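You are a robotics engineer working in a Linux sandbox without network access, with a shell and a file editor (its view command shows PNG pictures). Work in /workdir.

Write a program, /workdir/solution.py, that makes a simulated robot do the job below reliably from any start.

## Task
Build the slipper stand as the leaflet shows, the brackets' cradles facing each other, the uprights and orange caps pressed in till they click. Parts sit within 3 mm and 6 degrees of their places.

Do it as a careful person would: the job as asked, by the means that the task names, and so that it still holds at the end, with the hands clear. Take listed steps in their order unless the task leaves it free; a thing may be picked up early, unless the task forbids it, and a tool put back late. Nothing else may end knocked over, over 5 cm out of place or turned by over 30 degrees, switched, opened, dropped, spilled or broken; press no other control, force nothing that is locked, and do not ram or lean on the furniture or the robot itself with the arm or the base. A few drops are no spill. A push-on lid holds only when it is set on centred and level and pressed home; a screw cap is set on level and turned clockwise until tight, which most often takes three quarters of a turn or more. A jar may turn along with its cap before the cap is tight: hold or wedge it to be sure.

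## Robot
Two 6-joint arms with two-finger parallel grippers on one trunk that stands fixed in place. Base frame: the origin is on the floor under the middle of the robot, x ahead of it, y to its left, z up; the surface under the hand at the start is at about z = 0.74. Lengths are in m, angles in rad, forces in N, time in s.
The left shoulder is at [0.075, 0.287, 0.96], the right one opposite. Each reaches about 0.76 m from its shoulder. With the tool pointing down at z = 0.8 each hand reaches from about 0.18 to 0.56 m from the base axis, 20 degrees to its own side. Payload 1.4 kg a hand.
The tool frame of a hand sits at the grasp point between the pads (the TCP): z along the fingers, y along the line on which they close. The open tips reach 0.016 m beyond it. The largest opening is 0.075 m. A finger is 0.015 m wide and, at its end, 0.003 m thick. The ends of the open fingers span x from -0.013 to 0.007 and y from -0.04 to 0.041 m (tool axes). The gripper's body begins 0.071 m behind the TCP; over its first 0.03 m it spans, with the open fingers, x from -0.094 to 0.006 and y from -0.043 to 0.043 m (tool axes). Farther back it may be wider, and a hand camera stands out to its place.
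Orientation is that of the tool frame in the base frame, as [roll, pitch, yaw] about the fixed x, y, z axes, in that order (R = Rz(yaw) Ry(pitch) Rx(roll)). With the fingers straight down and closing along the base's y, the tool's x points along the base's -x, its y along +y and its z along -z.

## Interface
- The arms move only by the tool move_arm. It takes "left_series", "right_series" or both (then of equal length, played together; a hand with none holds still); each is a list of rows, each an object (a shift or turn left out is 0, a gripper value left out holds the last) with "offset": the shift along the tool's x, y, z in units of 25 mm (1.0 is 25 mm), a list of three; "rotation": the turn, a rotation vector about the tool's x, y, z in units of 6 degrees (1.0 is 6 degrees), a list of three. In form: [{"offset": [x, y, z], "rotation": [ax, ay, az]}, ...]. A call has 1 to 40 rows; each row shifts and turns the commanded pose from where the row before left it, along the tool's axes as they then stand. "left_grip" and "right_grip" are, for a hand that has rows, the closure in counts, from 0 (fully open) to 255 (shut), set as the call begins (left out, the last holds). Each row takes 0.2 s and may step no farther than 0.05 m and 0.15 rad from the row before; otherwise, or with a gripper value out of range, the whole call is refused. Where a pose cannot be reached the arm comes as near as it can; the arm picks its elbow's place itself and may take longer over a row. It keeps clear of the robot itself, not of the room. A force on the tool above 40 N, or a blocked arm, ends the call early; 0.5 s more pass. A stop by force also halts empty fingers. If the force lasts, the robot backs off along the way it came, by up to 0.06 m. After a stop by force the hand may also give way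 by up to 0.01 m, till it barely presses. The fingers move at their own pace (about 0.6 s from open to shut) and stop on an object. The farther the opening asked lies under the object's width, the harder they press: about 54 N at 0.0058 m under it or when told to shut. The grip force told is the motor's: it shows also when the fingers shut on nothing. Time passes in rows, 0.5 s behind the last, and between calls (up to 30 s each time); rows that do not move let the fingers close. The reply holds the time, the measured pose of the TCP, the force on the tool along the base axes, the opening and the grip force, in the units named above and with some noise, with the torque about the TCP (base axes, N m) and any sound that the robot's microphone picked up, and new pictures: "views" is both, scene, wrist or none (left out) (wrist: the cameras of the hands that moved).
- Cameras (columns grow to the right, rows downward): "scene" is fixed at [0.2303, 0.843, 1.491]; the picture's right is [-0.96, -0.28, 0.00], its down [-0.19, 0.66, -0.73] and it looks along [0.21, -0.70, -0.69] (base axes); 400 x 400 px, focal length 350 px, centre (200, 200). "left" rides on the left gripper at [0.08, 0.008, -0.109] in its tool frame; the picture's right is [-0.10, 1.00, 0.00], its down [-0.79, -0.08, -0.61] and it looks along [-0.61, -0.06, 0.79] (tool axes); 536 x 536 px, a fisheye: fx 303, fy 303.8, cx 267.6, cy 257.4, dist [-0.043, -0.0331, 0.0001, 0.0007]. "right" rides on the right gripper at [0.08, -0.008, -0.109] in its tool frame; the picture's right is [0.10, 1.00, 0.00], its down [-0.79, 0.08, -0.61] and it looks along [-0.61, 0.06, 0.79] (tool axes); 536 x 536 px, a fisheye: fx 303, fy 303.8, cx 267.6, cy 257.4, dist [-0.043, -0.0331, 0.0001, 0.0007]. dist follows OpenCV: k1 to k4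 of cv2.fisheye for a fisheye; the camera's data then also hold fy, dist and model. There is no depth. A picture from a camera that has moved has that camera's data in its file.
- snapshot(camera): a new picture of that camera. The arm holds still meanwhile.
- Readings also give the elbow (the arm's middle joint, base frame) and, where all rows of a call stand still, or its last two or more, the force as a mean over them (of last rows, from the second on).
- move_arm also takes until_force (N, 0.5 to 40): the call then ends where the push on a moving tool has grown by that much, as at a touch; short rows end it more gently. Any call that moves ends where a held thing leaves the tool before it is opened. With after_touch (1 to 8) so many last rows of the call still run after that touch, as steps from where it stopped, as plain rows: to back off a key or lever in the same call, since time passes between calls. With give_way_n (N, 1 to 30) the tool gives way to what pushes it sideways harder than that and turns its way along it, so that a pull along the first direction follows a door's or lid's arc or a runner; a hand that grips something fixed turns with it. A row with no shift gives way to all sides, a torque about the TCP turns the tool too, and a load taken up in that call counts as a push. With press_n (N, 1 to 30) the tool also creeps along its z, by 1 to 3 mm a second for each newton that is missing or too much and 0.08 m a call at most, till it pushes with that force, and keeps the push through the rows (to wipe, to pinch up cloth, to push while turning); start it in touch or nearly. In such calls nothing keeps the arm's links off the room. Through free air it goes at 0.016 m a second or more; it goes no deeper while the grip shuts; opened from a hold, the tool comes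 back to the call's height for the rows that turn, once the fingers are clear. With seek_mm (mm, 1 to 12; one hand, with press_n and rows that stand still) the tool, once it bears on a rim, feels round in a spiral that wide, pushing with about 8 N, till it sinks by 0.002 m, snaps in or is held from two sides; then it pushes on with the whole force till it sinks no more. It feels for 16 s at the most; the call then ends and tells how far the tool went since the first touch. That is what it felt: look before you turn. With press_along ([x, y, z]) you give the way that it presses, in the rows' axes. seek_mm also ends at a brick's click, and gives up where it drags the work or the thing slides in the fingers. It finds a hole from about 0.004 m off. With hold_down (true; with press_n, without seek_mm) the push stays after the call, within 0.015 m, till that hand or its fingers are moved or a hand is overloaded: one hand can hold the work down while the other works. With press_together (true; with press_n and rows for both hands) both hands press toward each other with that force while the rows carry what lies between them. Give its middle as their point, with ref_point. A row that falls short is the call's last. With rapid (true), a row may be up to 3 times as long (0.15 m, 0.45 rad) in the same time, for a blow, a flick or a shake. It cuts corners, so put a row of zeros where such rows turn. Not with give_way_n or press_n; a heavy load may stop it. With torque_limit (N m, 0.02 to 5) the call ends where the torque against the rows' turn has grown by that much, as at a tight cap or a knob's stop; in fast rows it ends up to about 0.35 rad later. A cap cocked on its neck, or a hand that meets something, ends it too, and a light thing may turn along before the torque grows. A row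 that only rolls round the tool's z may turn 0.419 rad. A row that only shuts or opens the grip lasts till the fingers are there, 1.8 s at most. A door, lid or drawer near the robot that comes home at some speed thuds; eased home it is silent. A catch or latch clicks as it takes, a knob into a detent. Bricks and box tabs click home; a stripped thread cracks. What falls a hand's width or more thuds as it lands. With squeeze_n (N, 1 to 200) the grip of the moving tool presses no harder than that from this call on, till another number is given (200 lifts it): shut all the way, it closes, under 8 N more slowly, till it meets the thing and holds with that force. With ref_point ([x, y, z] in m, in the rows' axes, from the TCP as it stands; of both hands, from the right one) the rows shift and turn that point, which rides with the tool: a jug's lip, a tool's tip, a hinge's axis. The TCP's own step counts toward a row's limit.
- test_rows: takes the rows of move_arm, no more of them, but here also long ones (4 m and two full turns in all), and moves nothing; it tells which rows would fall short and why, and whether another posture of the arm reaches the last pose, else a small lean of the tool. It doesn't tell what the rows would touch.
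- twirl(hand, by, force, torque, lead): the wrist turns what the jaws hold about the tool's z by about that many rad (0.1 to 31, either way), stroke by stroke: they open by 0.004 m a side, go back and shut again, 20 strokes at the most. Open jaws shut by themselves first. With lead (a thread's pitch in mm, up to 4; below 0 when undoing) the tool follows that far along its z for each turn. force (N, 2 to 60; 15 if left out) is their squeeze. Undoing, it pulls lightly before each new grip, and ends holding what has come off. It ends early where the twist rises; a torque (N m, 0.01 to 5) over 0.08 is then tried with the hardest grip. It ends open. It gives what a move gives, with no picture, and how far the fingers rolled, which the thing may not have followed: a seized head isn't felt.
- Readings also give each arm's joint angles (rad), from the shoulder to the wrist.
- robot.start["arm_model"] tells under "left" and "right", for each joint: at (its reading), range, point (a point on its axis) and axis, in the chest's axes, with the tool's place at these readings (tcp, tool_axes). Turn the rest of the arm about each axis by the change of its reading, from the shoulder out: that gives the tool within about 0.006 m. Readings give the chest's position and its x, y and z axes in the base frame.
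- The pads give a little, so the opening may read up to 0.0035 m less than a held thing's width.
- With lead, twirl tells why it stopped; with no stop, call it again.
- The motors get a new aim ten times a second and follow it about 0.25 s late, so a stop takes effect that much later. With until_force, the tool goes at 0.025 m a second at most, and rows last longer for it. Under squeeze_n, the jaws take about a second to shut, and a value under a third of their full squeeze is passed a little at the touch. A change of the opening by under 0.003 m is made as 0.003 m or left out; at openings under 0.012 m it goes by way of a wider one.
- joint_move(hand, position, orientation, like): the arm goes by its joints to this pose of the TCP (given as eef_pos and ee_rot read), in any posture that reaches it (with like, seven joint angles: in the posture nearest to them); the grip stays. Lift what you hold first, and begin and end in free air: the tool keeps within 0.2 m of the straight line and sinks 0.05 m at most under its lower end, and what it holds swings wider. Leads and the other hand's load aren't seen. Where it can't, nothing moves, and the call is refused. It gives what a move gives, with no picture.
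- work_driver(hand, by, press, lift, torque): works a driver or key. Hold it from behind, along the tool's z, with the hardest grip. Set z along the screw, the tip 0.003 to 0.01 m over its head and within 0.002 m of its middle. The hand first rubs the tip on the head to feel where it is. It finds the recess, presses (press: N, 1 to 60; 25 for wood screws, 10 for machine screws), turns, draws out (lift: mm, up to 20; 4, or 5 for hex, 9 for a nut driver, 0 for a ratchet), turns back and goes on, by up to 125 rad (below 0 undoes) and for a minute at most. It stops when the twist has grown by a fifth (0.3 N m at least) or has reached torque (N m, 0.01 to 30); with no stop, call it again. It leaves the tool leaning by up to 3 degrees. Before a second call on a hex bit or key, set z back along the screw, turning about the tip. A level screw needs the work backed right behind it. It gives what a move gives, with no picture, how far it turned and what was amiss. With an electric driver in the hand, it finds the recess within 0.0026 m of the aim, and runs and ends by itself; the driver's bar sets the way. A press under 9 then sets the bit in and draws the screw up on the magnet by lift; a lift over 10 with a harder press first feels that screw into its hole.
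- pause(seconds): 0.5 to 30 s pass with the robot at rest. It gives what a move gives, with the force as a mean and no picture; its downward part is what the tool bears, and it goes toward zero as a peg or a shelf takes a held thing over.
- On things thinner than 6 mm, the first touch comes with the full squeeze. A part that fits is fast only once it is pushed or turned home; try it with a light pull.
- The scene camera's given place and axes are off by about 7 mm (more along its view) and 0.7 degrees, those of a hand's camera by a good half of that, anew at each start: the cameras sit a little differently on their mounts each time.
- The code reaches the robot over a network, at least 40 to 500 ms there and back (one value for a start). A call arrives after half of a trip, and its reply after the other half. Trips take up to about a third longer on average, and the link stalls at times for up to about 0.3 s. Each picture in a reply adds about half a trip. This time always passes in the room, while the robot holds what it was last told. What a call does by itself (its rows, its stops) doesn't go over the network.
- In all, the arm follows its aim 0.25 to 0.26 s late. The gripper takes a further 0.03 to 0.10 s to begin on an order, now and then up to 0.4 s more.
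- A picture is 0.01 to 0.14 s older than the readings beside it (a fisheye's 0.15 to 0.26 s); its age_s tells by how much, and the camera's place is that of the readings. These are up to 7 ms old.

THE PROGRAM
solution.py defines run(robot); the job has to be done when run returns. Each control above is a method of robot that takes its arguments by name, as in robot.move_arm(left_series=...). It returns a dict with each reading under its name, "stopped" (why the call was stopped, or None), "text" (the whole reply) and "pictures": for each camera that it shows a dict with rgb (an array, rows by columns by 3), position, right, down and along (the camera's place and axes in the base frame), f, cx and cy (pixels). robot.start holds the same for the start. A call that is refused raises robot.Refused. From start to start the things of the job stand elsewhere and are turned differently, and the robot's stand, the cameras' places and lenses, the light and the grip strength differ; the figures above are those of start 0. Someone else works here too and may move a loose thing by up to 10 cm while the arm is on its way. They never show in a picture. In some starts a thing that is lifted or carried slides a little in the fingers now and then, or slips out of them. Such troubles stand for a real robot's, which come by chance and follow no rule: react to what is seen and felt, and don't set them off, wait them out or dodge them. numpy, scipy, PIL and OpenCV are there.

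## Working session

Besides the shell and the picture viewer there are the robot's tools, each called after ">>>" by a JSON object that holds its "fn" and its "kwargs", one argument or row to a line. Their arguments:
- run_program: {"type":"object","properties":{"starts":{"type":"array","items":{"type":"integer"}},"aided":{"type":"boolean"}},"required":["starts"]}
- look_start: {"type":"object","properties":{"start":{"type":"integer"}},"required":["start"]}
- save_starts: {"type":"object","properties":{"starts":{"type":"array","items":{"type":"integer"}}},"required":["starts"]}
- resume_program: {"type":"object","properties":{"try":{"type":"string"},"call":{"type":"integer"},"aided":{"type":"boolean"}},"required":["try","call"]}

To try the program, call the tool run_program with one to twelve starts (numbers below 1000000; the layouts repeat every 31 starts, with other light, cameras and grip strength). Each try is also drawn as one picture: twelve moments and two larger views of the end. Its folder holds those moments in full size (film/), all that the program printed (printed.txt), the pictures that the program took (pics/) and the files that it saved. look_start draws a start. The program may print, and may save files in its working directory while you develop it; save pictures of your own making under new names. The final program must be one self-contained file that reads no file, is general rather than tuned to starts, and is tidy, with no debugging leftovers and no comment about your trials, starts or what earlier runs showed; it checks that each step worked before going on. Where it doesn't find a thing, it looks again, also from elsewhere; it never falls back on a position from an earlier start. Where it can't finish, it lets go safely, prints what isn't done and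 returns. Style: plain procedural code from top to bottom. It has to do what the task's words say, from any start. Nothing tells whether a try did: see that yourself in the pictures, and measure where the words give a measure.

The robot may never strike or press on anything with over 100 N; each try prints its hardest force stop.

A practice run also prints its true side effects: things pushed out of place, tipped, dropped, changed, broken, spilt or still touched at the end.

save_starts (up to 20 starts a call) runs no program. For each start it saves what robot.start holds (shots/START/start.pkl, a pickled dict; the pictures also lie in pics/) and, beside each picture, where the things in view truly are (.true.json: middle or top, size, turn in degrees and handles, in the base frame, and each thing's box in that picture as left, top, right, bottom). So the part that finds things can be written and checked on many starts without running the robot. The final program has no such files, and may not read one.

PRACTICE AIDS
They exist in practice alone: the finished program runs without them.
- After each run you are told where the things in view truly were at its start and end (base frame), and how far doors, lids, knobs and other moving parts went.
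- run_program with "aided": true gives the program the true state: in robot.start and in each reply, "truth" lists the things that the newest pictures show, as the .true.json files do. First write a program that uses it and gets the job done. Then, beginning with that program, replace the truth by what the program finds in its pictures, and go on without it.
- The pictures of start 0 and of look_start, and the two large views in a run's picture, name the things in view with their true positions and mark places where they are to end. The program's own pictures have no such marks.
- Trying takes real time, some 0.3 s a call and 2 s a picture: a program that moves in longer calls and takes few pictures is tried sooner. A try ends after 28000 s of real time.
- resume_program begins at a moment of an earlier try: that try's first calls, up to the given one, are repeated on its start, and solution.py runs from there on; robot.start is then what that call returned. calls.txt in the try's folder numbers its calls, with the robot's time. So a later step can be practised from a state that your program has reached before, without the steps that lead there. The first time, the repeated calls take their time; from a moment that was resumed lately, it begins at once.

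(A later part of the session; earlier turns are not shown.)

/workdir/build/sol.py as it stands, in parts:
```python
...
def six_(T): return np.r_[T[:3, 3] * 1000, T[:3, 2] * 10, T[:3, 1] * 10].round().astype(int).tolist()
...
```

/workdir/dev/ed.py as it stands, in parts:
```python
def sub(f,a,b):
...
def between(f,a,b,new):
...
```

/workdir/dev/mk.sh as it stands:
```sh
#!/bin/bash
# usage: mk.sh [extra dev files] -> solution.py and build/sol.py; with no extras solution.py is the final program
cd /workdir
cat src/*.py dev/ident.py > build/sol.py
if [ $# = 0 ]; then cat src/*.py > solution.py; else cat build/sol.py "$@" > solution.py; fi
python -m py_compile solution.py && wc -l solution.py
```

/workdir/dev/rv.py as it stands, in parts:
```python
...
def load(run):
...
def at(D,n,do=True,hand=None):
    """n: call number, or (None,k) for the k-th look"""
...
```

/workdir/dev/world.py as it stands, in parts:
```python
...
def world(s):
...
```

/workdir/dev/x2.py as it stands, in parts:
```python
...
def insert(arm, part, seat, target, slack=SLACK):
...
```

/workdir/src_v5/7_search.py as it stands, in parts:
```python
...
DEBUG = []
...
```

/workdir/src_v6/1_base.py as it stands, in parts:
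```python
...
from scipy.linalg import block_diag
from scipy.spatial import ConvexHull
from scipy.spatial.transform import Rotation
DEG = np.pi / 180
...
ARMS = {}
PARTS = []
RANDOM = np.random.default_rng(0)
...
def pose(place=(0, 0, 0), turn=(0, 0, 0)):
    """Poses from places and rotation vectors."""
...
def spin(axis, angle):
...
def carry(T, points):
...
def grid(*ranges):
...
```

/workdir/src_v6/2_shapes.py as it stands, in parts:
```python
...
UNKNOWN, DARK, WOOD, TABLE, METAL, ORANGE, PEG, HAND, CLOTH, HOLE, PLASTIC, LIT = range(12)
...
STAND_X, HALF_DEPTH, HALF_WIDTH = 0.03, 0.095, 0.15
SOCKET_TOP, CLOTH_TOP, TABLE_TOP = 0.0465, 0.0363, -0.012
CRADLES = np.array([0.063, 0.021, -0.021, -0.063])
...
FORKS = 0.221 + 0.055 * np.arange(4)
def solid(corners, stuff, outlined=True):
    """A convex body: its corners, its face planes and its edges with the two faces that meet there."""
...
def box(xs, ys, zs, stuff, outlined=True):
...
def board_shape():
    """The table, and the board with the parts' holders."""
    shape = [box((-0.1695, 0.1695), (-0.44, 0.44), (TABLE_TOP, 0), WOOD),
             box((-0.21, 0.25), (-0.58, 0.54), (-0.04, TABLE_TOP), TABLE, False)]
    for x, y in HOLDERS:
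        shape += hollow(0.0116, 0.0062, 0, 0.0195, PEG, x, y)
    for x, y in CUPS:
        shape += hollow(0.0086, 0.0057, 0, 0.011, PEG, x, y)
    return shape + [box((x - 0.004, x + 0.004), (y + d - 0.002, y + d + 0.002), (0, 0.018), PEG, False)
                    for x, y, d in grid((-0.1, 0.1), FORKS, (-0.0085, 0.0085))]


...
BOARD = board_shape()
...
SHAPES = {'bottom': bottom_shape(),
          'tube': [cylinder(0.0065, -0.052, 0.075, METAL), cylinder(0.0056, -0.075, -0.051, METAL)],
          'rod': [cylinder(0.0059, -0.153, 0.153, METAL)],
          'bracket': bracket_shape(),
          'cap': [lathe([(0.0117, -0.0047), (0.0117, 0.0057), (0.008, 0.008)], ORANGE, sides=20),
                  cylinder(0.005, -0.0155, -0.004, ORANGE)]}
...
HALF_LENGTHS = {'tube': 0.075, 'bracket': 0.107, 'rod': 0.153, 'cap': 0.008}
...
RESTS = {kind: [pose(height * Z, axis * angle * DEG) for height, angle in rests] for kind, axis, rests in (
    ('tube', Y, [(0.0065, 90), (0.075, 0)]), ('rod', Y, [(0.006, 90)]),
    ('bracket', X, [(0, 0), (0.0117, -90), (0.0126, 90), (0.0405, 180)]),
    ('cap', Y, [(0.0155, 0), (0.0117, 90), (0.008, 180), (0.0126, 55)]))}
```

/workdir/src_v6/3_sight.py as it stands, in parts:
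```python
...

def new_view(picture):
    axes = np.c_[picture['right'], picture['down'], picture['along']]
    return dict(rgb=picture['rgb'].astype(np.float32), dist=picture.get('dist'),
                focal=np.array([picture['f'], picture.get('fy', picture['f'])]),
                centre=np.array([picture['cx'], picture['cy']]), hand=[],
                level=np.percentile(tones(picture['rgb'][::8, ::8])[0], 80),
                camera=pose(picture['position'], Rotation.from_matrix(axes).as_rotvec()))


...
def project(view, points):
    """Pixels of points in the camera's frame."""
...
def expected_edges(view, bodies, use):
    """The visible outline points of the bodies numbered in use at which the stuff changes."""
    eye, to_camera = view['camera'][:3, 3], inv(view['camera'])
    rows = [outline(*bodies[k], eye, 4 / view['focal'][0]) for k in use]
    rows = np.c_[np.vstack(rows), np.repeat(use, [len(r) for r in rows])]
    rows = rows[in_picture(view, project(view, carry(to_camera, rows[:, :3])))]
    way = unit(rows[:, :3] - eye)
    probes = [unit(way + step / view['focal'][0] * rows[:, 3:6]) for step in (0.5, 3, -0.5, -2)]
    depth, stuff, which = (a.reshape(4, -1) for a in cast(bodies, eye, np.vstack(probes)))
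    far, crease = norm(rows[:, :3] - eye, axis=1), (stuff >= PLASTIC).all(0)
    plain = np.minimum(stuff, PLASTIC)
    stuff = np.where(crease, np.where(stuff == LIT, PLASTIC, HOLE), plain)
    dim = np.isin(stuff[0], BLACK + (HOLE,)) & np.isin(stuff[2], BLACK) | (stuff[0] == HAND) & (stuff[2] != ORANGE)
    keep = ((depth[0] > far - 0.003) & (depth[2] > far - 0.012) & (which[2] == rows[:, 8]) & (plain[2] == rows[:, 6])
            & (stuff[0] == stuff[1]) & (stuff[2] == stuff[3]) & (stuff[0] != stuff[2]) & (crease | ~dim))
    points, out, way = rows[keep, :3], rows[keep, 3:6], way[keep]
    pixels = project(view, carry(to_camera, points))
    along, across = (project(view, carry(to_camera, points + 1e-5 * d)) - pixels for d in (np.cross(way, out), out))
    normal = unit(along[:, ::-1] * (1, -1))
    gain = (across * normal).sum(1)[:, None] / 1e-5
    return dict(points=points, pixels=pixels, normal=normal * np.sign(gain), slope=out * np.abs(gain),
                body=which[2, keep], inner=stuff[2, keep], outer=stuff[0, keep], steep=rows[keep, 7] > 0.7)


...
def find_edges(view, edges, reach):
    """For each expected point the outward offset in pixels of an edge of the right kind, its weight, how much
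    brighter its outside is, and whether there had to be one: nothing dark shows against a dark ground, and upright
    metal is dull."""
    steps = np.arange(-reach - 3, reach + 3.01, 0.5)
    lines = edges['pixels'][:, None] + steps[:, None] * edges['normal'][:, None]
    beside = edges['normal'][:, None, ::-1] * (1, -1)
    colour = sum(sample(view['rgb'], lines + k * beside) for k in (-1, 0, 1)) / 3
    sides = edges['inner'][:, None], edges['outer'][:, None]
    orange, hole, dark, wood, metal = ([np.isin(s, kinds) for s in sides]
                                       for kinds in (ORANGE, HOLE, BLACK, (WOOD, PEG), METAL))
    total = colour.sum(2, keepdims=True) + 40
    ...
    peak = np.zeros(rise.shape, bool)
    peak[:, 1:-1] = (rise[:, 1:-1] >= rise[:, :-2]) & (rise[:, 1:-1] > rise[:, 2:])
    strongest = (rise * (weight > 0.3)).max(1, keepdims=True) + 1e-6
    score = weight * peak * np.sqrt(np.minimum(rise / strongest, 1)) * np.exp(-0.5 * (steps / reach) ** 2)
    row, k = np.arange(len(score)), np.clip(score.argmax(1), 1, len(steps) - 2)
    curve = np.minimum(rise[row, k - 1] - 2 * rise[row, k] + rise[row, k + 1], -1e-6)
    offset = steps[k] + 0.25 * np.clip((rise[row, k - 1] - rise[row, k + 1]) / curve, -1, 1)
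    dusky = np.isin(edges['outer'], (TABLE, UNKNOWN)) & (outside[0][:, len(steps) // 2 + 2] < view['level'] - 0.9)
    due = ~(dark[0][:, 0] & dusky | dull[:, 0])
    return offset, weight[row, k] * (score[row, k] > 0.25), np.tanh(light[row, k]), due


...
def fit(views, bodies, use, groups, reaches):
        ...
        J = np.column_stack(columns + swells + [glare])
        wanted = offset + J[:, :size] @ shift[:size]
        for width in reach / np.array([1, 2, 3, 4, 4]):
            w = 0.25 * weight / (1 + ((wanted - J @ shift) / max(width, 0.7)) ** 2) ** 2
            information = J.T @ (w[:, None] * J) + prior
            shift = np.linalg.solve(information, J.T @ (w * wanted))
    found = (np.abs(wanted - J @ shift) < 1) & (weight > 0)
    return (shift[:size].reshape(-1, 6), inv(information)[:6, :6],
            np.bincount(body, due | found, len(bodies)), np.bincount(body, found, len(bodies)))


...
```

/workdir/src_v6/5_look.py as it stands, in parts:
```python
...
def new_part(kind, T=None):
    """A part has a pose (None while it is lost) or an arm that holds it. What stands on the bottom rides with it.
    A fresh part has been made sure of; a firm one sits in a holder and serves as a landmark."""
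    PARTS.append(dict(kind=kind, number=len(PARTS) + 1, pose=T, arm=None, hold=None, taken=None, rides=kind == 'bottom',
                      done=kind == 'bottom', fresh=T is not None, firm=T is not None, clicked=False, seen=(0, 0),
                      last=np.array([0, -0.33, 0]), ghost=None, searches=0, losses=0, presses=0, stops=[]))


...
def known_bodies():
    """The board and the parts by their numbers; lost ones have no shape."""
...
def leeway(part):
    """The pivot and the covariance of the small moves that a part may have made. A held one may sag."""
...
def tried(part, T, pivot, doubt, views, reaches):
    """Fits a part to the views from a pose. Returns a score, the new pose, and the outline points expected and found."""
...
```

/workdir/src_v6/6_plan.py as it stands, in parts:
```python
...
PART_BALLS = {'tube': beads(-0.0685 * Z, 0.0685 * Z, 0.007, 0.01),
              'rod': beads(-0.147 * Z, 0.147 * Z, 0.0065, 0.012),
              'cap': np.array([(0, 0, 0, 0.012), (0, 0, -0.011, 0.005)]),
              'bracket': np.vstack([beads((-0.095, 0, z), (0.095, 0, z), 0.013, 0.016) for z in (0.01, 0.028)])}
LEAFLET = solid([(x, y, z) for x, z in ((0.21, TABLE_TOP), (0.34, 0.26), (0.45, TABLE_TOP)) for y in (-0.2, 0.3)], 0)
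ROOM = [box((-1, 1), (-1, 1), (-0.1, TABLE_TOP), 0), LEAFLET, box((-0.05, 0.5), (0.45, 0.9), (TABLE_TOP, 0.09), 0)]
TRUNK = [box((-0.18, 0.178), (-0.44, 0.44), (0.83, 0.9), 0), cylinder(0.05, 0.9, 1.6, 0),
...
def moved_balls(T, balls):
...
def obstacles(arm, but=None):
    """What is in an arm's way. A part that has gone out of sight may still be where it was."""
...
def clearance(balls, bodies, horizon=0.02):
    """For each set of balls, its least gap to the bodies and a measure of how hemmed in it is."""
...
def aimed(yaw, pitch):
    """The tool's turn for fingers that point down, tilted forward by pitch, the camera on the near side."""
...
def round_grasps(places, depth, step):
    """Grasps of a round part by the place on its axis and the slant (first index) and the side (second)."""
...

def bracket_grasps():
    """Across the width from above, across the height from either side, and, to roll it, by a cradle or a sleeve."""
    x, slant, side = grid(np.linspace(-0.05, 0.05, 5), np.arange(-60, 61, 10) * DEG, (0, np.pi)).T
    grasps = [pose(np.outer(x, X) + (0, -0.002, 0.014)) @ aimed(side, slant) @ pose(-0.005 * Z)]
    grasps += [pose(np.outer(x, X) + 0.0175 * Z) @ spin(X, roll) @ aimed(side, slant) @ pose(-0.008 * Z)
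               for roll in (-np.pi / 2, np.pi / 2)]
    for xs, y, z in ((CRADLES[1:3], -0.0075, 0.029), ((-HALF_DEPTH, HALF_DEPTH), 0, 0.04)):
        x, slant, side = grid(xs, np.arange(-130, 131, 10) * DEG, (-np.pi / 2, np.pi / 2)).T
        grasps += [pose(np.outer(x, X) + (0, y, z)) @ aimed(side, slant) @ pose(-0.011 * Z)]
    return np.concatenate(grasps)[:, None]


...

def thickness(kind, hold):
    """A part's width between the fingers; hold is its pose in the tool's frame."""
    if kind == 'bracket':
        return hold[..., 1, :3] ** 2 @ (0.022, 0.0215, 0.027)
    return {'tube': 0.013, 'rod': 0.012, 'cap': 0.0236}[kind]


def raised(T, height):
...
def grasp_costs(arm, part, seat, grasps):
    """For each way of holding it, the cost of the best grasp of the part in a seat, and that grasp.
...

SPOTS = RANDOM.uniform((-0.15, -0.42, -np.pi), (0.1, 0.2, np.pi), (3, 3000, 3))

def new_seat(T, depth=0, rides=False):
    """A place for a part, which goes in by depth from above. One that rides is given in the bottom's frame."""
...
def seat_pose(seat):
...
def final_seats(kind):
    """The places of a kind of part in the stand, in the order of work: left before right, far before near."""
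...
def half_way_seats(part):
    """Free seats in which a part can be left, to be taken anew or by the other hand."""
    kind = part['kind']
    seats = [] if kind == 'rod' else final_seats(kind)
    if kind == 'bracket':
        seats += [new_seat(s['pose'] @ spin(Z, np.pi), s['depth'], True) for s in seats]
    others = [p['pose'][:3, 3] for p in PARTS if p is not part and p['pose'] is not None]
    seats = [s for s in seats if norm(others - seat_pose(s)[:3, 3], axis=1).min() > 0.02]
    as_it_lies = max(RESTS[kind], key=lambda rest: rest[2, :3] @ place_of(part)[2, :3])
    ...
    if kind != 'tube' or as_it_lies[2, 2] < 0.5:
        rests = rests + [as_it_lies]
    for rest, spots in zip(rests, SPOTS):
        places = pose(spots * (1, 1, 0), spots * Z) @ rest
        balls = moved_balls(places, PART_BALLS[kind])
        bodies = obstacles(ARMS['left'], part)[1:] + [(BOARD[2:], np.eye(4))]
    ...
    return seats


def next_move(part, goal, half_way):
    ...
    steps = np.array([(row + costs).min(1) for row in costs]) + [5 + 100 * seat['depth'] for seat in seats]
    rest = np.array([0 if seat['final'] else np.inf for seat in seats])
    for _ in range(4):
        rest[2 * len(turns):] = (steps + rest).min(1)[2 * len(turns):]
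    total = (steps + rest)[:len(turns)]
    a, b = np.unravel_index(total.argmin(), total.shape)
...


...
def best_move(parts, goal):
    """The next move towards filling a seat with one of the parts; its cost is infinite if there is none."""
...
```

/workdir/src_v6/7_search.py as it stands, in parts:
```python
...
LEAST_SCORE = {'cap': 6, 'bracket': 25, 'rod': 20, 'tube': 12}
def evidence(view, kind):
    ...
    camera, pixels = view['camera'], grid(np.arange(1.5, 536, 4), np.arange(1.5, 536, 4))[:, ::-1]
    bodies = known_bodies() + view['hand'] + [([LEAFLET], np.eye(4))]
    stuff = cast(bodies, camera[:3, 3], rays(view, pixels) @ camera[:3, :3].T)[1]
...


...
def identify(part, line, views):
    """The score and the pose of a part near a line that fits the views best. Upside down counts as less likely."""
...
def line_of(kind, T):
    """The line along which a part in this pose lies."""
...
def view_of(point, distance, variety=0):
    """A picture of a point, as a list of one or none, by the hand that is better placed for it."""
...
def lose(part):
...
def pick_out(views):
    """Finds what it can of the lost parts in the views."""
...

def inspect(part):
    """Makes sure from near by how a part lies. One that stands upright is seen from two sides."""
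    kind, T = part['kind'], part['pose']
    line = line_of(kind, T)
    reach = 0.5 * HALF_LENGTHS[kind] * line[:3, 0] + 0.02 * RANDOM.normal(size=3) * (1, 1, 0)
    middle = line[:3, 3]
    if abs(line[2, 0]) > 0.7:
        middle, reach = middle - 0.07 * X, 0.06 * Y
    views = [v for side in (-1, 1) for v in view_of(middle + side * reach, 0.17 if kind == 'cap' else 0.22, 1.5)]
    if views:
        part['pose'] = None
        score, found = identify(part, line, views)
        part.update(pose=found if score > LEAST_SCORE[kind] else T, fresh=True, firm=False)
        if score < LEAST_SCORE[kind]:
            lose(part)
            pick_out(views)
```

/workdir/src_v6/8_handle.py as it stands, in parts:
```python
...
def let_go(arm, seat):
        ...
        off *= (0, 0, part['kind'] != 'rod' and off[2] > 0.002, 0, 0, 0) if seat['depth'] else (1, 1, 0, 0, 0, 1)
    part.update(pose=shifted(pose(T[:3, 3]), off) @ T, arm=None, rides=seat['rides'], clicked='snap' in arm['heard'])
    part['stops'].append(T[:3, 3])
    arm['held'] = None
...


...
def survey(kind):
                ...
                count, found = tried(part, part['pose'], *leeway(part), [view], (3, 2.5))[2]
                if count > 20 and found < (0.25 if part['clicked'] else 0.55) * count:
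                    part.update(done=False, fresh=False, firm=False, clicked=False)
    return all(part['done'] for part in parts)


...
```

View /workdir/v/a.png

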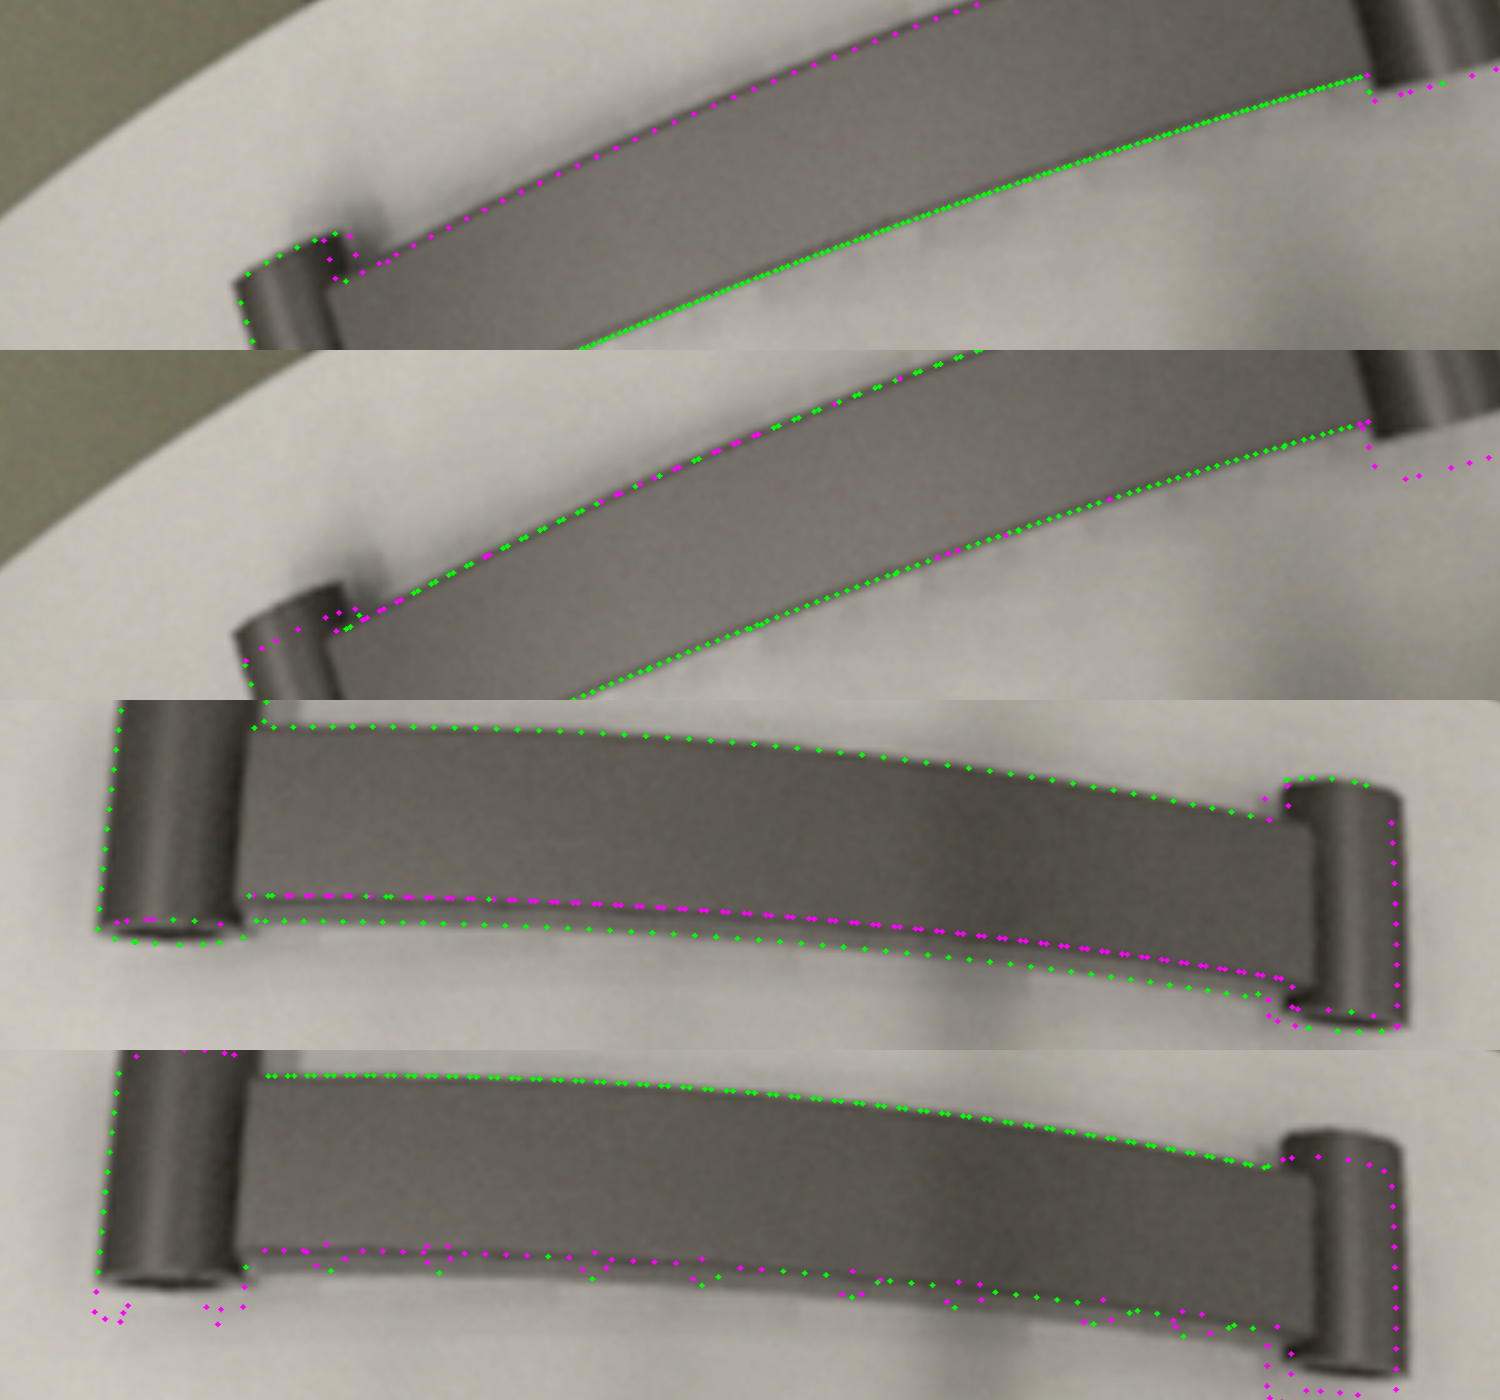

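```bash
cd /workdir && python - <<'E'
import sys; sys.path.insert(0,'dev')
from ed import *
sub('src/1_base.py','from scipy.spatial import ConvexHull','from scipy.spatial import ConvexHull, KDTree')
f='src/3_sight.py'
sub(f,'''    points, out, way = rows[keep, :3], rows[keep, 3:6], way[keep]
    pixels = project(view, carry(to_camera, points))
''','''    keep, pixels = np.flatnonzero(keep), project(view, carry(to_camera, rows[:, :3]))
    keep = np.delete(keep, KDTree(pixels[keep]).query_pairs(2.2, output_type='ndarray')[:, 1])
    points, out, way, pixels = rows[keep, :3], rows[keep, 3:6], way[keep], pixels[keep]
''')
sub(f,"steep=rows[keep, 7] > 0.7)","steep=rows[keep, 7] > 0.7, crease=crease[keep])")
sub(f,'''    due = ~(dark[0][:, 0] & dusky | dull[:, 0])
''','''    faint = dark[0][:, 0] & dusky | dull[:, 0] | metal[0][:, 0] & (edges['outer'] == UNKNOWN)
    due = np.where(edges['crease'], CREASE[0], ~faint)
''')
sub(f,"np.bincount(body, due | found, len(bodies))","np.bincount(body, np.maximum(due, found), len(bodies))")
sub(f,"def new_view(picture):","CREASE = [0.5]\ndef new_view(picture):")
f='src/2_shapes.py'
sub(f,'''    return shape + [box((x - 0.004, x + 0.004), (y + d - 0.002, y + d + 0.002), (0, 0.018), PEG, False)
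                    for x, y, d in grid((-0.1, 0.1), FORKS, (-0.0085, 0.0085))]
''','''    shape += [box((x - 0.004, x + 0.004), (y + d - 0.002, y + d + 0.002), (0, 0.018), PEG, False)
              for x, y, d in grid((-0.1, 0.1), FORKS, (-0.0085, 0.0085))]
    leaflet = [(x, y, z) for x, z in ((0.21, TABLE_TOP), (0.34, 0.26), (0.45, TABLE_TOP)) for y in (-0.2, 0.3)]
    return shape + [solid(leaflet, UNKNOWN, False)]
''')
sub(f,'"""The table, and the board with the parts\' holders."""','"""The board, the table, the parts\' holders and the leaflet."""')
f='src/6_plan.py'
between(f,'LEAFLET = ','ROOM = ','')
sub(f,"LEAFLET, box((-0.05","box((-0.05")
sub('src/7_search.py',"bodies = known_bodies() + view['hand'] + [([LEAFLET], np.eye(4))]","bodies = known_bodies() + view['hand']")
E
dev/mk.sh dev/dbg.py dev/log.py dev/y1.py
cat > dev/bench_br.py <<'E'
# bench_br.py crease RUNGLOB...: margins of bracket identification in all inspections
import sys,re; sys.path.insert(0,'/workdir/dev')
from rv import *
if sys.argv[1]!='-': CREASE[0]=float(sys.argv[1])
for run in sorted(r for g in sys.argv[2:] for r in glob.glob('/workdir/runs/'+g)):
    run=os.path.basename(run); D=load(run); ns=[l[0] for l in D['looks']]; out=[]
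    for l in open(D['run']+'/log.txt'):
        m=re.match(r'\[(\d+) .*INSPECT bracket(\d+) \[\(\[(.*?)\].*@\[(.*?)\] y(\S+) t(\d+)',l)
        if not m or len(out)>7: continue
        n,num=int(m[1]),int(m[2]); k=max(i for i,x in enumerate(ns) if x<=n); views=[]
        for j in (k-1,k): arm,v=at(D,(None,j)); views.append(v)
        p=PARTS[num-1]; T=p['pose']
        if T is None: continue
        p['pose']=None; identify(p,line_of('bracket',T),views); R=DEBUG[-1]
        want=np.array(eval(m[3]))[3:]; t=int(m[6])
        if run=='018_start15' and t==90: want=np.array([0,-10,0,0,0,10])
        ok=[np.abs(np.array(r[0][3:])-want)[:3 if t==180 else 6].max()<4 for r in R]
        good=max([r[1] for r,o in zip(R,ok) if o],default=0); bad=max([r[1]*(0.6 if r[0][5]<-7 else 1) for r,o in zip(R,ok) if not o],default=0)
        out.append('t%d %.0f/%.0f%s'%(t,good,bad,'!'*bool(bad>good)))
    print(run,*out,sep=' | ')
E
(python dev/bench_br.py 0.5 '018_start1[458]' '018_start2[29]' '017_start[24]' 017_start12 016_start0 > /tmp/a.txt & python dev/bench_br.py 0.0 '018_start1[458]' '018_start2[29]' '017_start[24]' 017_start12 016_start0 > /tmp/b.txt; wait); cat /tmp/a.txt; echo; cat /tmp/b.txt
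```

```text
1893 solution.py
016_start0 | t0 118/23 | t90 138/0 | t90 187/36
017_start12 | t1 58/8 | t10 86/0
017_start2 | t0 130/48 | t13 50/25
017_start4 | t0 167/0 | t0 179/8 | t0 0/0 | t0 80/0
018_start14 | t1 96/0 | t0 203/35
018_start15 | t0 156/0 | t90 68/30 | t90 48/32 | t90 88/31 | t90 39/30 | t180 103/0 | t180 61/0 | t180 66/0
018_start18 | t0 195/38 | t0 0/0 | t0 175/0 | t0 188/-18
018_start22 | t0 155/0 | t0 170/34
018_start29 | t0 153/3 | t0 198/0 | t0 200/8

016_start0 | t0 146/47 | t90 147/10 | t90 199/54
017_start12 | t1 82/20 | t10 102/39
017_start2 | t0 140/72 | t13 74/53
017_start4 | t0 190/19 | t0 206/41 | t0 9/0 | t0 92/9
018_start14 | t1 130/38 | t0 223/70
018_start15 | t0 183/20 | t90 86/86! | t90 52/36 | t90 120/79 | t90 59/33 | t180 119/35 | t180 62/23 | t180 69/22
018_start18 | t0 219/78 | t0 0/0 | t0 198/14 | t0 212/51
018_start22 | t0 187/49 | t0 202/67
018_start29 | t0 174/33 | t0 228/37 | t0 212/44
```

```bash
cd /workdir && python dev/lg.py 018_start18 0 400 'bracket1[01]' | grep -E 'PLAN|INSPECT|LOST|PICK|MOVED' | cut -c1-200; python dev/lg.py 017_start4 0 400 'bracket1[01]' | grep -E 'PLAN|INSPECT|LOST|PICK|MOVED' | cut -c1-200; python dev/insp.py 018_start15 11 243,245 260,262 285,287
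```

```text
17 PICK_OUT 3 cpu 11 bracket10 [35, -215, -1, 0, 0, 10, 0, 10, 0]; bracket11 [35, -275, 0, 0, 0, 10, 0, -10, 0]; cap12 [-41, -344, 15, 0, 0, 10, 0, 10, 0]; cap13 [-145, -315, 12, -5, -9, 0, 9, -5, 0];
210 PLAN bracket11 right cost 13.4 grasp [27 -2 19 -177 0 31] to [31 -151 156 0 0 -179] final cpu 0
215 INSPECT bracket11 [([35, -275, 1, 0, 0, 10, 0, -10, 0], 203.9), ([35, -275, 41, 0, 0, -10, 0, -10, 0], 82.5)] ERR[0.1 -0.6 0.8]@[35 -274 20] y90.0 t0
215 PLAN bracket11 right cost 13.1 grasp [27 -2 19 -177 0 31] to [31 -151 156 0 0 -179] final cpu 0
217 MOVED bracket11
217 PLAN bracket11 right cost 16.7 grasp [27 -2 19 -177 0 31] to [31 -151 156 0 0 -179] final cpu 0
221 LOST bracket11
221 PICK_OUT 2 cpu 2 bracket11 [64, -266, 1, 0, 0, 10, 0, -10, 0];
221 INSPECT bracket11 [([64, -266, 1, 0, 0, 10, 0, -10, 0], 135.1), ([64, -266, 37, 0, 0, -10, 0, -10, 0], -77.6)] ERR[0.1 -0.5 0.8]@[64 -265 20] y90.0 t0
221 PLAN bracket11 right cost 14.2 grasp [27 -2 19 -177 0 31] to [32 -151 156 0 0 -179] final cpu 0
225 INSPECT bracket11 [([64, -266, 0, 0, 0, 10, 0, -10, 0], 210.8)] ERR[-0.2 -0.5 0.6]@[64 -265 20] y90.0 t0
225 PLAN bracket11 right cost 14.2 grasp [27 -2 19 -177 0 31] to [31 -151 156 0 0 -179] final cpu 0
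262 MOVED bracket11 fresh
262 PLAN bracket10 right cost 26.1 grasp [-21 -13 39 -110 110 30] to [-123 9 0 0 0 -74] cpu 4
266 INSPECT bracket10 [([35, -215, 0, 0, 0, 10, 0, 10, 0], 176.6), ([35, -199, 20, 0, -10, -2, 0, -2, 10], 31.8)] ERR[0 0.3 0.5]@[35 -216 20] y-90.0 t0
266 PLAN bracket10 right cost 26.1 grasp [-21 -13 39 -110 110 30] to [-123 9 0 0 0 -74] cpu 4
292 MOVED bracket10 fresh
292 PLAN bracket10 left cost 13.2 grasp [-27 -2 19 0 160 0] to [27 149 156 0 0 1] final cpu 0
324 MOVED bracket10 fresh
17 PICK_OUT 3 cpu 9 bracket10 [35, -275, 0, 0, 0, 10, 0, -10, 0]; bracket11 [35, -215, 0, 0, 0, 10, 0, 10, 0]; cap12 [-25, -392, 15, 0, 0, 10, 0, 10, 0]; cap13 [-111, -308, 15, 0, 0, 10, 0, 10, 0]; ca
227 PLAN bracket10 right cost 13.5 grasp [27 -2 19 -177 0 31] to [26 -150 156 0 0 -180] final cpu 0
232 INSPECT bracket10 [([35, -274, 1, 0, 0, 10, 0, -10, 0], (142.2)), ([30, -289, 20, 0, 10, 0, 0, 0, 10], 0), ([36, -273, 0, 0, 0, 10, 0, 10, 0], 0)] ERR[0.3 -0.4 0.8]@[35 -274 20] y90.0 t0
232 PLAN bracket10 right cost 13.4 grasp [27 -2 19 -177 0 31] to [26 -150 156 0 0 -180] final cpu 0
261 MOVED bracket10 fresh
261 PLAN bracket11 right cost 26.9 grasp [-21 -13 39 -110 110 30] to [-136 -65 0 0 0 -78] cpu 3
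265 INSPECT bracket11 [([35, -215, 0, 0, 0, 10, 0, 10, 0], (156.8)), ([36, -233, 16, 0, 10, 1, 0, 1, -10], 0), ([35, -215, 19, 0, 0, 10, 0, 10, 0], 0)] ERR[0.4 0.6 0.4]@[35 -216 20] y-90.0 t0
265 PLAN bracket11 right cost 26.9 grasp [-21 -13 39 -110 110 30] to [-136 -65 0 0 0 -78] cpu 3
289 MOVED bracket11 fresh
289 PLAN bracket11 left cost 13.5 grasp [-27 -2 19 0 160 0] to [22 149 156 0 0 0] final cpu 0
293 MOVED bracket11
293 PLAN bracket11 left cost 17.3 grasp [-27 -2 19 0 160 0] to [22 149 156 0 0 0] final cpu 0
299 LOST bracket11
299 PICK_OUT 2 cpu 2 bracket11 [-121, -128, 0, 0, 0, 10, 10, 2, 0];
299 INSPECT bracket11 [([-121, -128, 0, 0, 0, 10, 10, 2, 0], (135.0)), ([-121, -129, 39, 0, 0, -10, 10, 2, 0], (22.1)), ([-106, -122, 19, -10, -2, -2, -2, 0, 10], 0)] ERR[-0.4 -0.3 0]@[-121 -128 20] y
299 PLAN bracket11 left cost 14.6 grasp [-53 -2 18 0 150 0] to [22 149 156 0 0 0] final cpu 0
303 INSPECT bracket11 [([-121, -128, -1, 0, 0, 10, 10, 2, 0], (75.5)), ([-108, -129, 23, -10, -2, 1, 1, 0, 10], (0.8)), ([-120, -129, 37, 0, 0, -10, 10, 2, 0], 0)] ERR[-0.1 -0.4 -0.4]@[-121 -128 20] y
303 PLAN bracket11 left cost 14.8 grasp [-53 -2 18 0 150 0] to [22 149 156 0 0 0] final cpu 0
336 MOVED bracket11 fresh
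243,245 from [105, -456, 1, 0, -10, 0, 0, 0, 10] [([106, -475, 1, 0, 0, 10, 0, 10, 0], 0)] 2s
260,262 from [145, -534, 5, 0, 10, 0, 0, 0, 10] [([141, -500, 14, 0, -10, 0, 0, 0, 10], 47.2), ([122, -536, 15, 0, 10, 0, 0, 0, 10], 23.3)] 2s
285,287 from [145, -531, 3, -1, 10, 0, 0, 0, 10] [([144, -500, 5, 0, -10, 0, 0, 0, 10], 38.9), ([127, -536, 10, 0, 10, -2, 0, 2, 10], 9.9)] 2s
```

```bash
cd /workdir && cat dev/world.py && python - <<'E'
import sys; sys.path.insert(0,'dev')
from ed import *
f='src/3_sight.py'
sub(f,"CREASE = [0.5]\n","")
sub(f,"CREASE[0]","0.5")
sub(f,'''brighter its outside is, and whether there had to be one: nothing dark shows against a dark ground, and upright
    metal is dull."""''','''brighter its outside is, and how surely there had to be one: nothing dark shows against a dark ground, upright
    metal is dull, lying metal as white as the leaflet, and creases depend on the light."""''')
f='src/6_plan.py'
between(f,'def bracket_grasps','def thickness','''def cap_grasps():
    """Across the head, or from end to end."""
    ends = [pose(-0.004 * Z) @ spin(Z, np.arange(0, 360, 10) * DEG) @ spin(X, roll) @ pose(-depth * Z)
            for roll in (-np.pi / 2, np.pi / 2) for depth in (0.007, 0.011)]
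    return np.concatenate([round_grasps([0.0035, -0.003], 0.01, 10), ends])


def bracket_grasps():
    """Across the width or the height from any side, and, to roll it, by a cradle or a sleeve."""
    x, slant, side = grid(np.linspace(-0.05, 0.05, 5), np.arange(-60, 61, 10) * DEG, (0, np.pi)).T
    grasps = [pose(np.outer(x, X) + place) @ spin(X, roll * DEG) @ aimed(side, slant) @ pose(-depth * Z)
              for place, roll, depth in (((0, -0.002, 0.014), 0, 0.005), ((0, -0.002, 0.008), 180, 0.005),
                                         ((0, 0, 0.0175), -90, 0.008), ((0, 0, 0.0175), 90, 0.008))]
    for xs, y, z in ((CRADLES[1:3], -0.0075, 0.029), ((-HALF_DEPTH, HALF_DEPTH), 0, 0.04)):
        x, slant, side = grid(xs, np.arange(-130, 131, 10) * DEG, (-np.pi / 2, np.pi / 2)).T
        grasps += [pose(np.outer(x, X) + (0, y, z)) @ aimed(side, slant) @ pose(-0.011 * Z)]
    return np.concatenate(grasps)[:, None]


GRASPS = {'tube': round_grasps(np.linspace(-0.06, 0.06, 9), 0.003, 10),
          'rod': round_grasps(np.linspace(-0.1, -0.04, 4), 0.004, 10),
          'cap': cap_grasps(),
          'bracket': bracket_grasps()}


''')
sub(f,'''SPOTS = RANDOM''','''# An upside-down bracket is set down at this slant, from which it falls on its back.
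TOPPLING = pose(0.0375 * Z, -135 * DEG * X)
SPOTS = RANDOM''')
sub(f,'''        rests = rests + [as_it_lies]
''','''        rests = rests + [as_it_lies]
    if kind == 'bracket' and as_it_lies[2, 2] < -0.5:
        rests = [TOPPLING, as_it_lies]
''')
sub(f,'''    rest = np.array([0 if seat['final'] else np.inf for seat in seats])
    for _ in range(4):
        rest[2 * len(turns):] = (steps + rest).min(1)[2 * len(turns):]
''','''    rest = np.array([0 if seat['final'] else 20 if seat['pose'][2, 2] == TOPPLING[2, 2] else np.inf for seat in seats])
    for _ in range(4):
        rest[2 * len(turns):] = np.minimum(rest, (steps + rest).min(1))[2 * len(turns):]
''')
f='src/7_search.py'
between(f,'def inspect',None,'''def inspect(part):
    """Makes sure from near by how a part lies. One that stands upright is seen from two sides."""
    kind, T = part['kind'], part['pose']
    line = line_of(kind, T)
    reach = 0.5 * HALF_LENGTHS[kind] * line[:3, 0] + 0.02 * RANDOM.normal(size=3) * (1, 1, 0)
    middle = line[:3, 3]
    if abs(line[2, 0]) > 0.7:
        middle, reach = middle - 0.07 * X, 0.06 * Y
    views = [v for side in (-1, 1) for v in view_of(middle + side * reach, 0.17 if kind == 'cap' else 0.22, 1.5)]
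    if not views:
        return
    score, T, _ = tried(part, part['pose'], *leeway(part), views, (7, 5, 3, 2.5))
    part['pose'], line = None, line_of(kind, part['pose'])
    score, found = max((score * (1.5 if part['rides'] else 1), T), identify(part, line, views), key=first)
    part.update(pose=found if score > LEAST_SCORE[kind] else T, fresh=True, firm=False)
    if score <= LEAST_SCORE[kind]:
        lose(part)
        pick_out(views)
''')
sub(f,'''    kind, T = part['kind'], part['pose']
    line = line_of(kind, T)
    reach =''','''    kind = part['kind']
    line = line_of(kind, part['pose'])
    reach =''')
f='src/8_handle.py'
sub(f,'''                if count > 20 and found < (0.25 if part['clicked'] else 0.55) * count:
                    part.update(done=False, fresh=False, firm=False, clicked=False)''','''                if count > 20 and found < (0.25 if part['clicked'] or part['doubted'] else 0.55) * count:
                    part.update(done=False, fresh=False, firm=False, clicked=False, doubted=True)''')
sub(f,"clicked='snap' in arm['heard'])\n    part['stops']","clicked='snap' in arm['heard'],\n                doubted=False)\n    part['stops']")
sub('src/5_look.py',"clicked=False, seen=(0, 0),\n                      last=","clicked=False, doubted=False,\n                      seen=(0, 0), last=")
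E
python - <<'E'
import sys; sys.path.insert(0,'/workdir/dev')
import subprocess; subprocess.run('dev/mk.sh dev/dbg.py dev/log.py dev/y1.py',shell=True)
from util import *
c=np.vstack([s['corners'] for s in SHAPES['bracket']]); print(carry(TOPPLING,c)[:,2].min(), GRASPS['cap'].shape, GRASPS['bracket'].shape)
E
```

```text
import sys; sys.path.insert(0,'/workdir/dev')
from util import *
def true_pose(t,b):
    c=np.array(t['centre'])-b; yaw=t['yaw']*DEG; tilt=t['tilt']*DEG
    if 'bracket' in t['name']:
        if t['tilt']>60:
            R=spin(Z,(t['yaw']+90)*DEG)@spin(X,np.pi/2) if t['yaw']<0 else spin(Z,(t['yaw']-90)*DEG)@spin(X,-np.pi/2)
        else: R=spin(Z,yaw+np.pi/2)@spin(Y,-tilt*np.sign(yaw)*(t['tilt']>3))
        return pose(c)@R@pose(-0.02025*Z)
    if 'cap' in t['name']: return pose(c)@spin(Z,yaw)@spin(Y,tilt)@pose(0.00375*Z)
def world(s):
    st=pickle.load(open(f'/workdir/shots/{s}/start.pkl','rb')); R=types.SimpleNamespace(start=st)
    ARMS.clear(); PARTS.clear(); b,L=truth(s)
    for h in ('left','right'): ARMS[h]=new_arm(R,h); ARMS[h]['board']=pose(b)
    new_part('bottom',pose(STAND_X*X))
    for x,y in HOLDERS: new_part('tube',pose((x,y,0.075)))
    for y in FORKS: new_part('rod',pose((0,y,0.016),Y*np.pi/2))
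    for k in ('bracket','cap'):
        for t in L:
            if k in t['name']: new_part(k,true_pose(t,b))
    return b
1906 solution.py
0.000677288061153837 (76, 36, 4, 4) (736, 1, 4, 4)
```

```bash
cd /workdir && cat > dev/plans.py <<'E'
# plans.py kind seed n : plan chains for random lying parts
import sys; sys.path.insert(0,'/workdir/dev')
from world import *
kind,seed,n=sys.argv[1],int(sys.argv[2]),int(sys.argv[3]); R=np.random.default_rng(seed)
ORDER=['tube','bracket','rod','cap']
def corners(kind,T): return carry(T,np.vstack([s['corners'] for s in SHAPES[kind]]))
def setup(s):
    world(s)
    have=lambda k:[p for p in PARTS if p['kind']==k]
    while len(have('bracket'))<2: new_part('bracket',pose((0.035,-0.215-0.06*len(have('bracket')),0)))
    while len(have('cap'))<4: new_part('cap',pose((-0.04,-0.3-0.04*len(have('cap')),0.0155)))
    for k in ORDER[:ORDER.index(kind)+1]:
        ps=have(k); seats=final_seats(k)
        for p,seat in zip(ps,seats): 
            if k!=kind: p.update(pose=seat_pose(seat),done=True,rides=True)
    ps=have(kind); seats=final_seats(kind); j=R.integers(len(seats))
    for p,seat in list(zip(ps,seats))[:j]: p.update(pose=seat_pose(seat),done=True,rides=True)
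    return ps[j],seats[j]
for i in range(n):
    s=int(R.integers(31)); p,goal=setup(s)
    while True:
        r=R.integers(len(RESTS[kind])) if kind!='tube' else 0
        if kind=='cap' and r==0: continue
        xy=R.uniform((-0.17,-0.52),(0.17,-0.15)) if kind in('cap','bracket') else R.uniform((-0.17,-0.45),(0.17,0.45))
        T=pose((*xy,0),Z*R.uniform(0,6.28))@RESTS[kind][r]
        on=(np.abs(corners(kind,T)[:,:2])<(0.1695,0.44)).all(1)
        if not on.any(): T=raised(T,TABLE_TOP)
        elif abs(xy[1])>0.43 or abs(xy[0])>0.16: continue
        if clearance(moved_balls(T,PART_BALLS[kind])[None],obstacles(ARMS['left'],p)[1:]+[(BOARD[2:],np.eye(4))])[0][0]>0.0005: break
    p['pose']=T; out=[]; t=time.process_time()
    for k in range(5):
        m=best_move([p],goal); out.append('%s%.0f'%(m['arm']['hand'][0],m['cost']))
        if not np.isfinite(m['cost']) or m['seat']['final']: break
        S=seat_pose(m['seat']); p['stops'].append(S[:3,3])
        if abs(S[2,2]-TOPPLING[2,2])<1e-6: S=S@inv(TOPPLING)@pose((0,0.01,0))@RESTS['bracket'][1]; out[-1]+='T'
        p['pose']=S
    print(s,'rest',r,six_(T)[:6],*out,'%.0fs'%(time.process_time()-t),'' if m['seat']['final'] and np.isfinite(m['cost']) else 'FAIL',flush=True)
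E
export OMP_NUM_THREADS=1; (timeout 560 python dev/plans.py cap 1 45 > /tmp/a.txt 2>&1 & timeout 560 python dev/plans.py bracket 2 36 > /tmp/b.txt 2>&1; wait); grep -c . /tmp/a.txt /tmp/b.txt; grep FAIL /tmp/a.txt; awk '{print NF-10}' /tmp/a.txt | sort | uniq -c; cat /tmp/b.txt
```

```text
/tmp/a.txt:45
/tmp/b.txt:36
19 rest 1 [-149, -283, 12, 6, -8, 0] linf 6s FAIL
14 rest 2 [104, -163, 8, 0, 0, -10] linf 6s FAIL
1 rest 1 [65, -454, 0, -8, 6, 0] linf 6s FAIL
15 rest 2 [-27, -481, -4, 0, 0, -10] rinf 6s FAIL
30 rest 3 [91, -326, 13, 5, 7, 6] linf 5s FAIL
9 rest 3 [116, -376, 13, 8, -1, 6] linf 6s FAIL
     18 1
     19 2
      7 3
      1 4
25 rest 0 [113, -483, -12, 0, 0, 10] r13 0s 
0 rest 3 [25, -292, 41, 0, 0, -10] r32T r48 r31 l14 9s 
23 rest 2 [-132, -499, 1, -1, -10, 0] r41 r24 l13 8s 
25 rest 3 [-148, -452, 28, 0, 0, -10] r48 l34T linf 6s FAIL
23 rest 2 [104, -215, 13, -3, 10, 0] rinf 2s FAIL
13 rest 2 [-134, -519, 1, -6, -8, 0] r41 r25 l13 8s 
8 rest 2 [-130, -162, 13, -3, -9, 0] r44 r24 l13 8s 
25 rest 0 [72, -247, 0, 0, 0, 10] l14 0s 
24 rest 1 [154, -463, 0, 1, -10, 0] rinf 2s FAIL
25 rest 0 [141, -247, 0, 0, 0, 10] r25 l13 5s 
15 rest 3 [139, -420, 40, 0, 0, -10] r30T r66 r49 r36 l16 14s 
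7 rest 3 [158, -154, 41, 0, 0, -10] r43 r30T r49 r31 r13 9s 
30 rest 3 [-153, -327, 40, 0, 0, -10] r30T r49 r33 l13 8s 
11 rest 0 [-87, -499, -12, 0, 0, 10] r15 0s 
11 rest 0 [-94, -223, 0, 0, 0, 10] l24 l13 4s 
20 rest 1 [96, -255, 12, -3, -10, 0] r43 r25 l13 7s 
5 rest 3 [143, -425, 40, 0, 0, -10] linf 3s FAIL
27 rest 0 [-104, -515, -12, 0, 0, 10] r24 l12 4s 
0 rest 1 [170, -406, 0, 10, -1, 0] rinf 2s FAIL
10 rest 3 [-58, -244, 41, 0, 0, -10] l30T r46 r31 l14 12s 
13 rest 2 [-161, -488, 1, 5, 8, 0] r41 r20 2s 
19 rest 1 [169, -506, 0, -5, -9, 0] r31 l15 3s 
24 rest 0 [144, -370, 0, 0, 0, 10] r15 0s 
25 rest 1 [42, -178, 12, 1, -10, 0] r47 r26 r13 5s 
7 rest 1 [-117, -467, 0, -3, -10, 0] r40 r24 r13 6s 
2 rest 2 [-62, -449, 1, -1, -10, 0] r41 l24 r13 4s 
17 rest 1 [-115, -175, 12, 8, 6, 0] r74 r59 r43 r25 l13 14s 
20 rest 3 [-69, -515, 28, 0, 0, -10] r30T r69 r53 r41 r25 15s FAIL
19 rest 1 [151, -302, 12, 3, 9, 0] r65 l51 r35 l17 9s 
0 rest 1 [156, -247, 12, 0, 10, 0] r59 r44 r32 l14 9s 
21 rest 0 [-44, -258, 0, 0, 0, 10] r23 l13 4s 
27 rest 2 [92, -512, 1, 0, -10, 0] r31 l14 2s 
20 rest 2 [-154, -204, 13, -8, 6, 0] r35 r15 2s 
17 rest 0 [-97, -153, 0, 0, 0, 10] r21 0s 
24 rest 3 [95, -296, 40, 0, 0, -10] r30T r66 r50 r32 l15 13s 
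17 rest 1 [-9, -186, 12, -3, -10, 0] r42 r25 l13 7s 
```

```bash
cd /workdir && python - <<'E'
import re
s=open('dev/plans.py').read()
s=s.replace("    p['pose']=T; out=[]; t=time.process_time()\n","""    p['pose']=T; out=[]; t=time.process_time()
    if len(sys.argv)>4:
        if not any(str(six_(T)[:2])[:-1] in l and 'FAIL' in l for l in open(sys.argv[4])): continue
        c=[grasp_costs(a,p,new_seat(T),GRASPS[kind])[0] for a in ARMS.values()]
        near=sorted((round(norm((q['pose']-T)[:2,3])*1000),q['kind']) for q in PARTS if q is not p)[:2]
        out.append('grasps %s near %s'%([int(np.isfinite(x).sum()) for x in c],near))
""")
open('dev/plans.py','w').write(s)
E
export OMP_NUM_THREADS=1; cp /tmp/a.txt /tmp/a0.txt; cp /tmp/b.txt /tmp/b0.txt; (python dev/plans.py cap 1 45 /tmp/a0.txt > /tmp/a.txt 2>&1 & python dev/plans.py bracket 2 36 /tmp/b0.txt > /tmp/b.txt 2>&1; wait); cat /tmp/a.txt /tmp/b.txt
```

```text
19 rest 1 [-149, -283, 12, 6, -8, 0] grasps [0, 0] near [(157, 'tube'), (223, 'bracket')] linf 5s FAIL
14 rest 2 [104, -163, 8, 0, 0, -10] grasps [0, 0] near [(25, 'tube'), (75, 'bracket')] linf 6s FAIL
1 rest 1 [65, -454, 0, -8, 6, 0] grasps [0, 0] near [(306, 'bracket'), (310, 'cap')] linf 6s FAIL
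15 rest 2 [-27, -481, -4, 0, 0, -10] grasps [0, 9] near [(65, 'cap'), (139, 'cap')] rinf 6s FAIL
30 rest 3 [91, -326, 13, 5, 7, 6] grasps [0, 0] near [(123, 'cap'), (179, 'tube')] linf 5s FAIL
9 rest 3 [116, -376, 13, 8, -1, 6] grasps [0, 0] near [(75, 'cap'), (157, 'cap')] linf 6s FAIL
25 rest 3 [-148, -452, 28, 0, 0, -10] grasps [0, 8] near [(103, 'cap'), (132, 'cap')] r48 l34T linf 6s FAIL
23 rest 2 [104, -215, 13, -3, 10, 0] grasps [0, 3] near [(69, 'tube'), (90, 'bracket')] rinf 2s FAIL
24 rest 1 [154, -463, 0, 1, -10, 0] grasps [0, 14] near [(178, 'cap'), (223, 'bracket')] rinf 2s FAIL
5 rest 3 [143, -425, 40, 0, 0, -10] grasps [0, 0] near [(146, 'cap'), (189, 'cap')] linf 3s FAIL
0 rest 1 [170, -406, 0, 10, -1, 0] grasps [0, 6] near [(189, 'bracket'), (201, 'cap')] rinf 2s FAIL
20 rest 3 [-69, -515, 28, 0, 0, -10] grasps [0, 70] near [(136, 'cap'), (188, 'cap')] r30T r69 r53 r41 r25 14s FAIL
```

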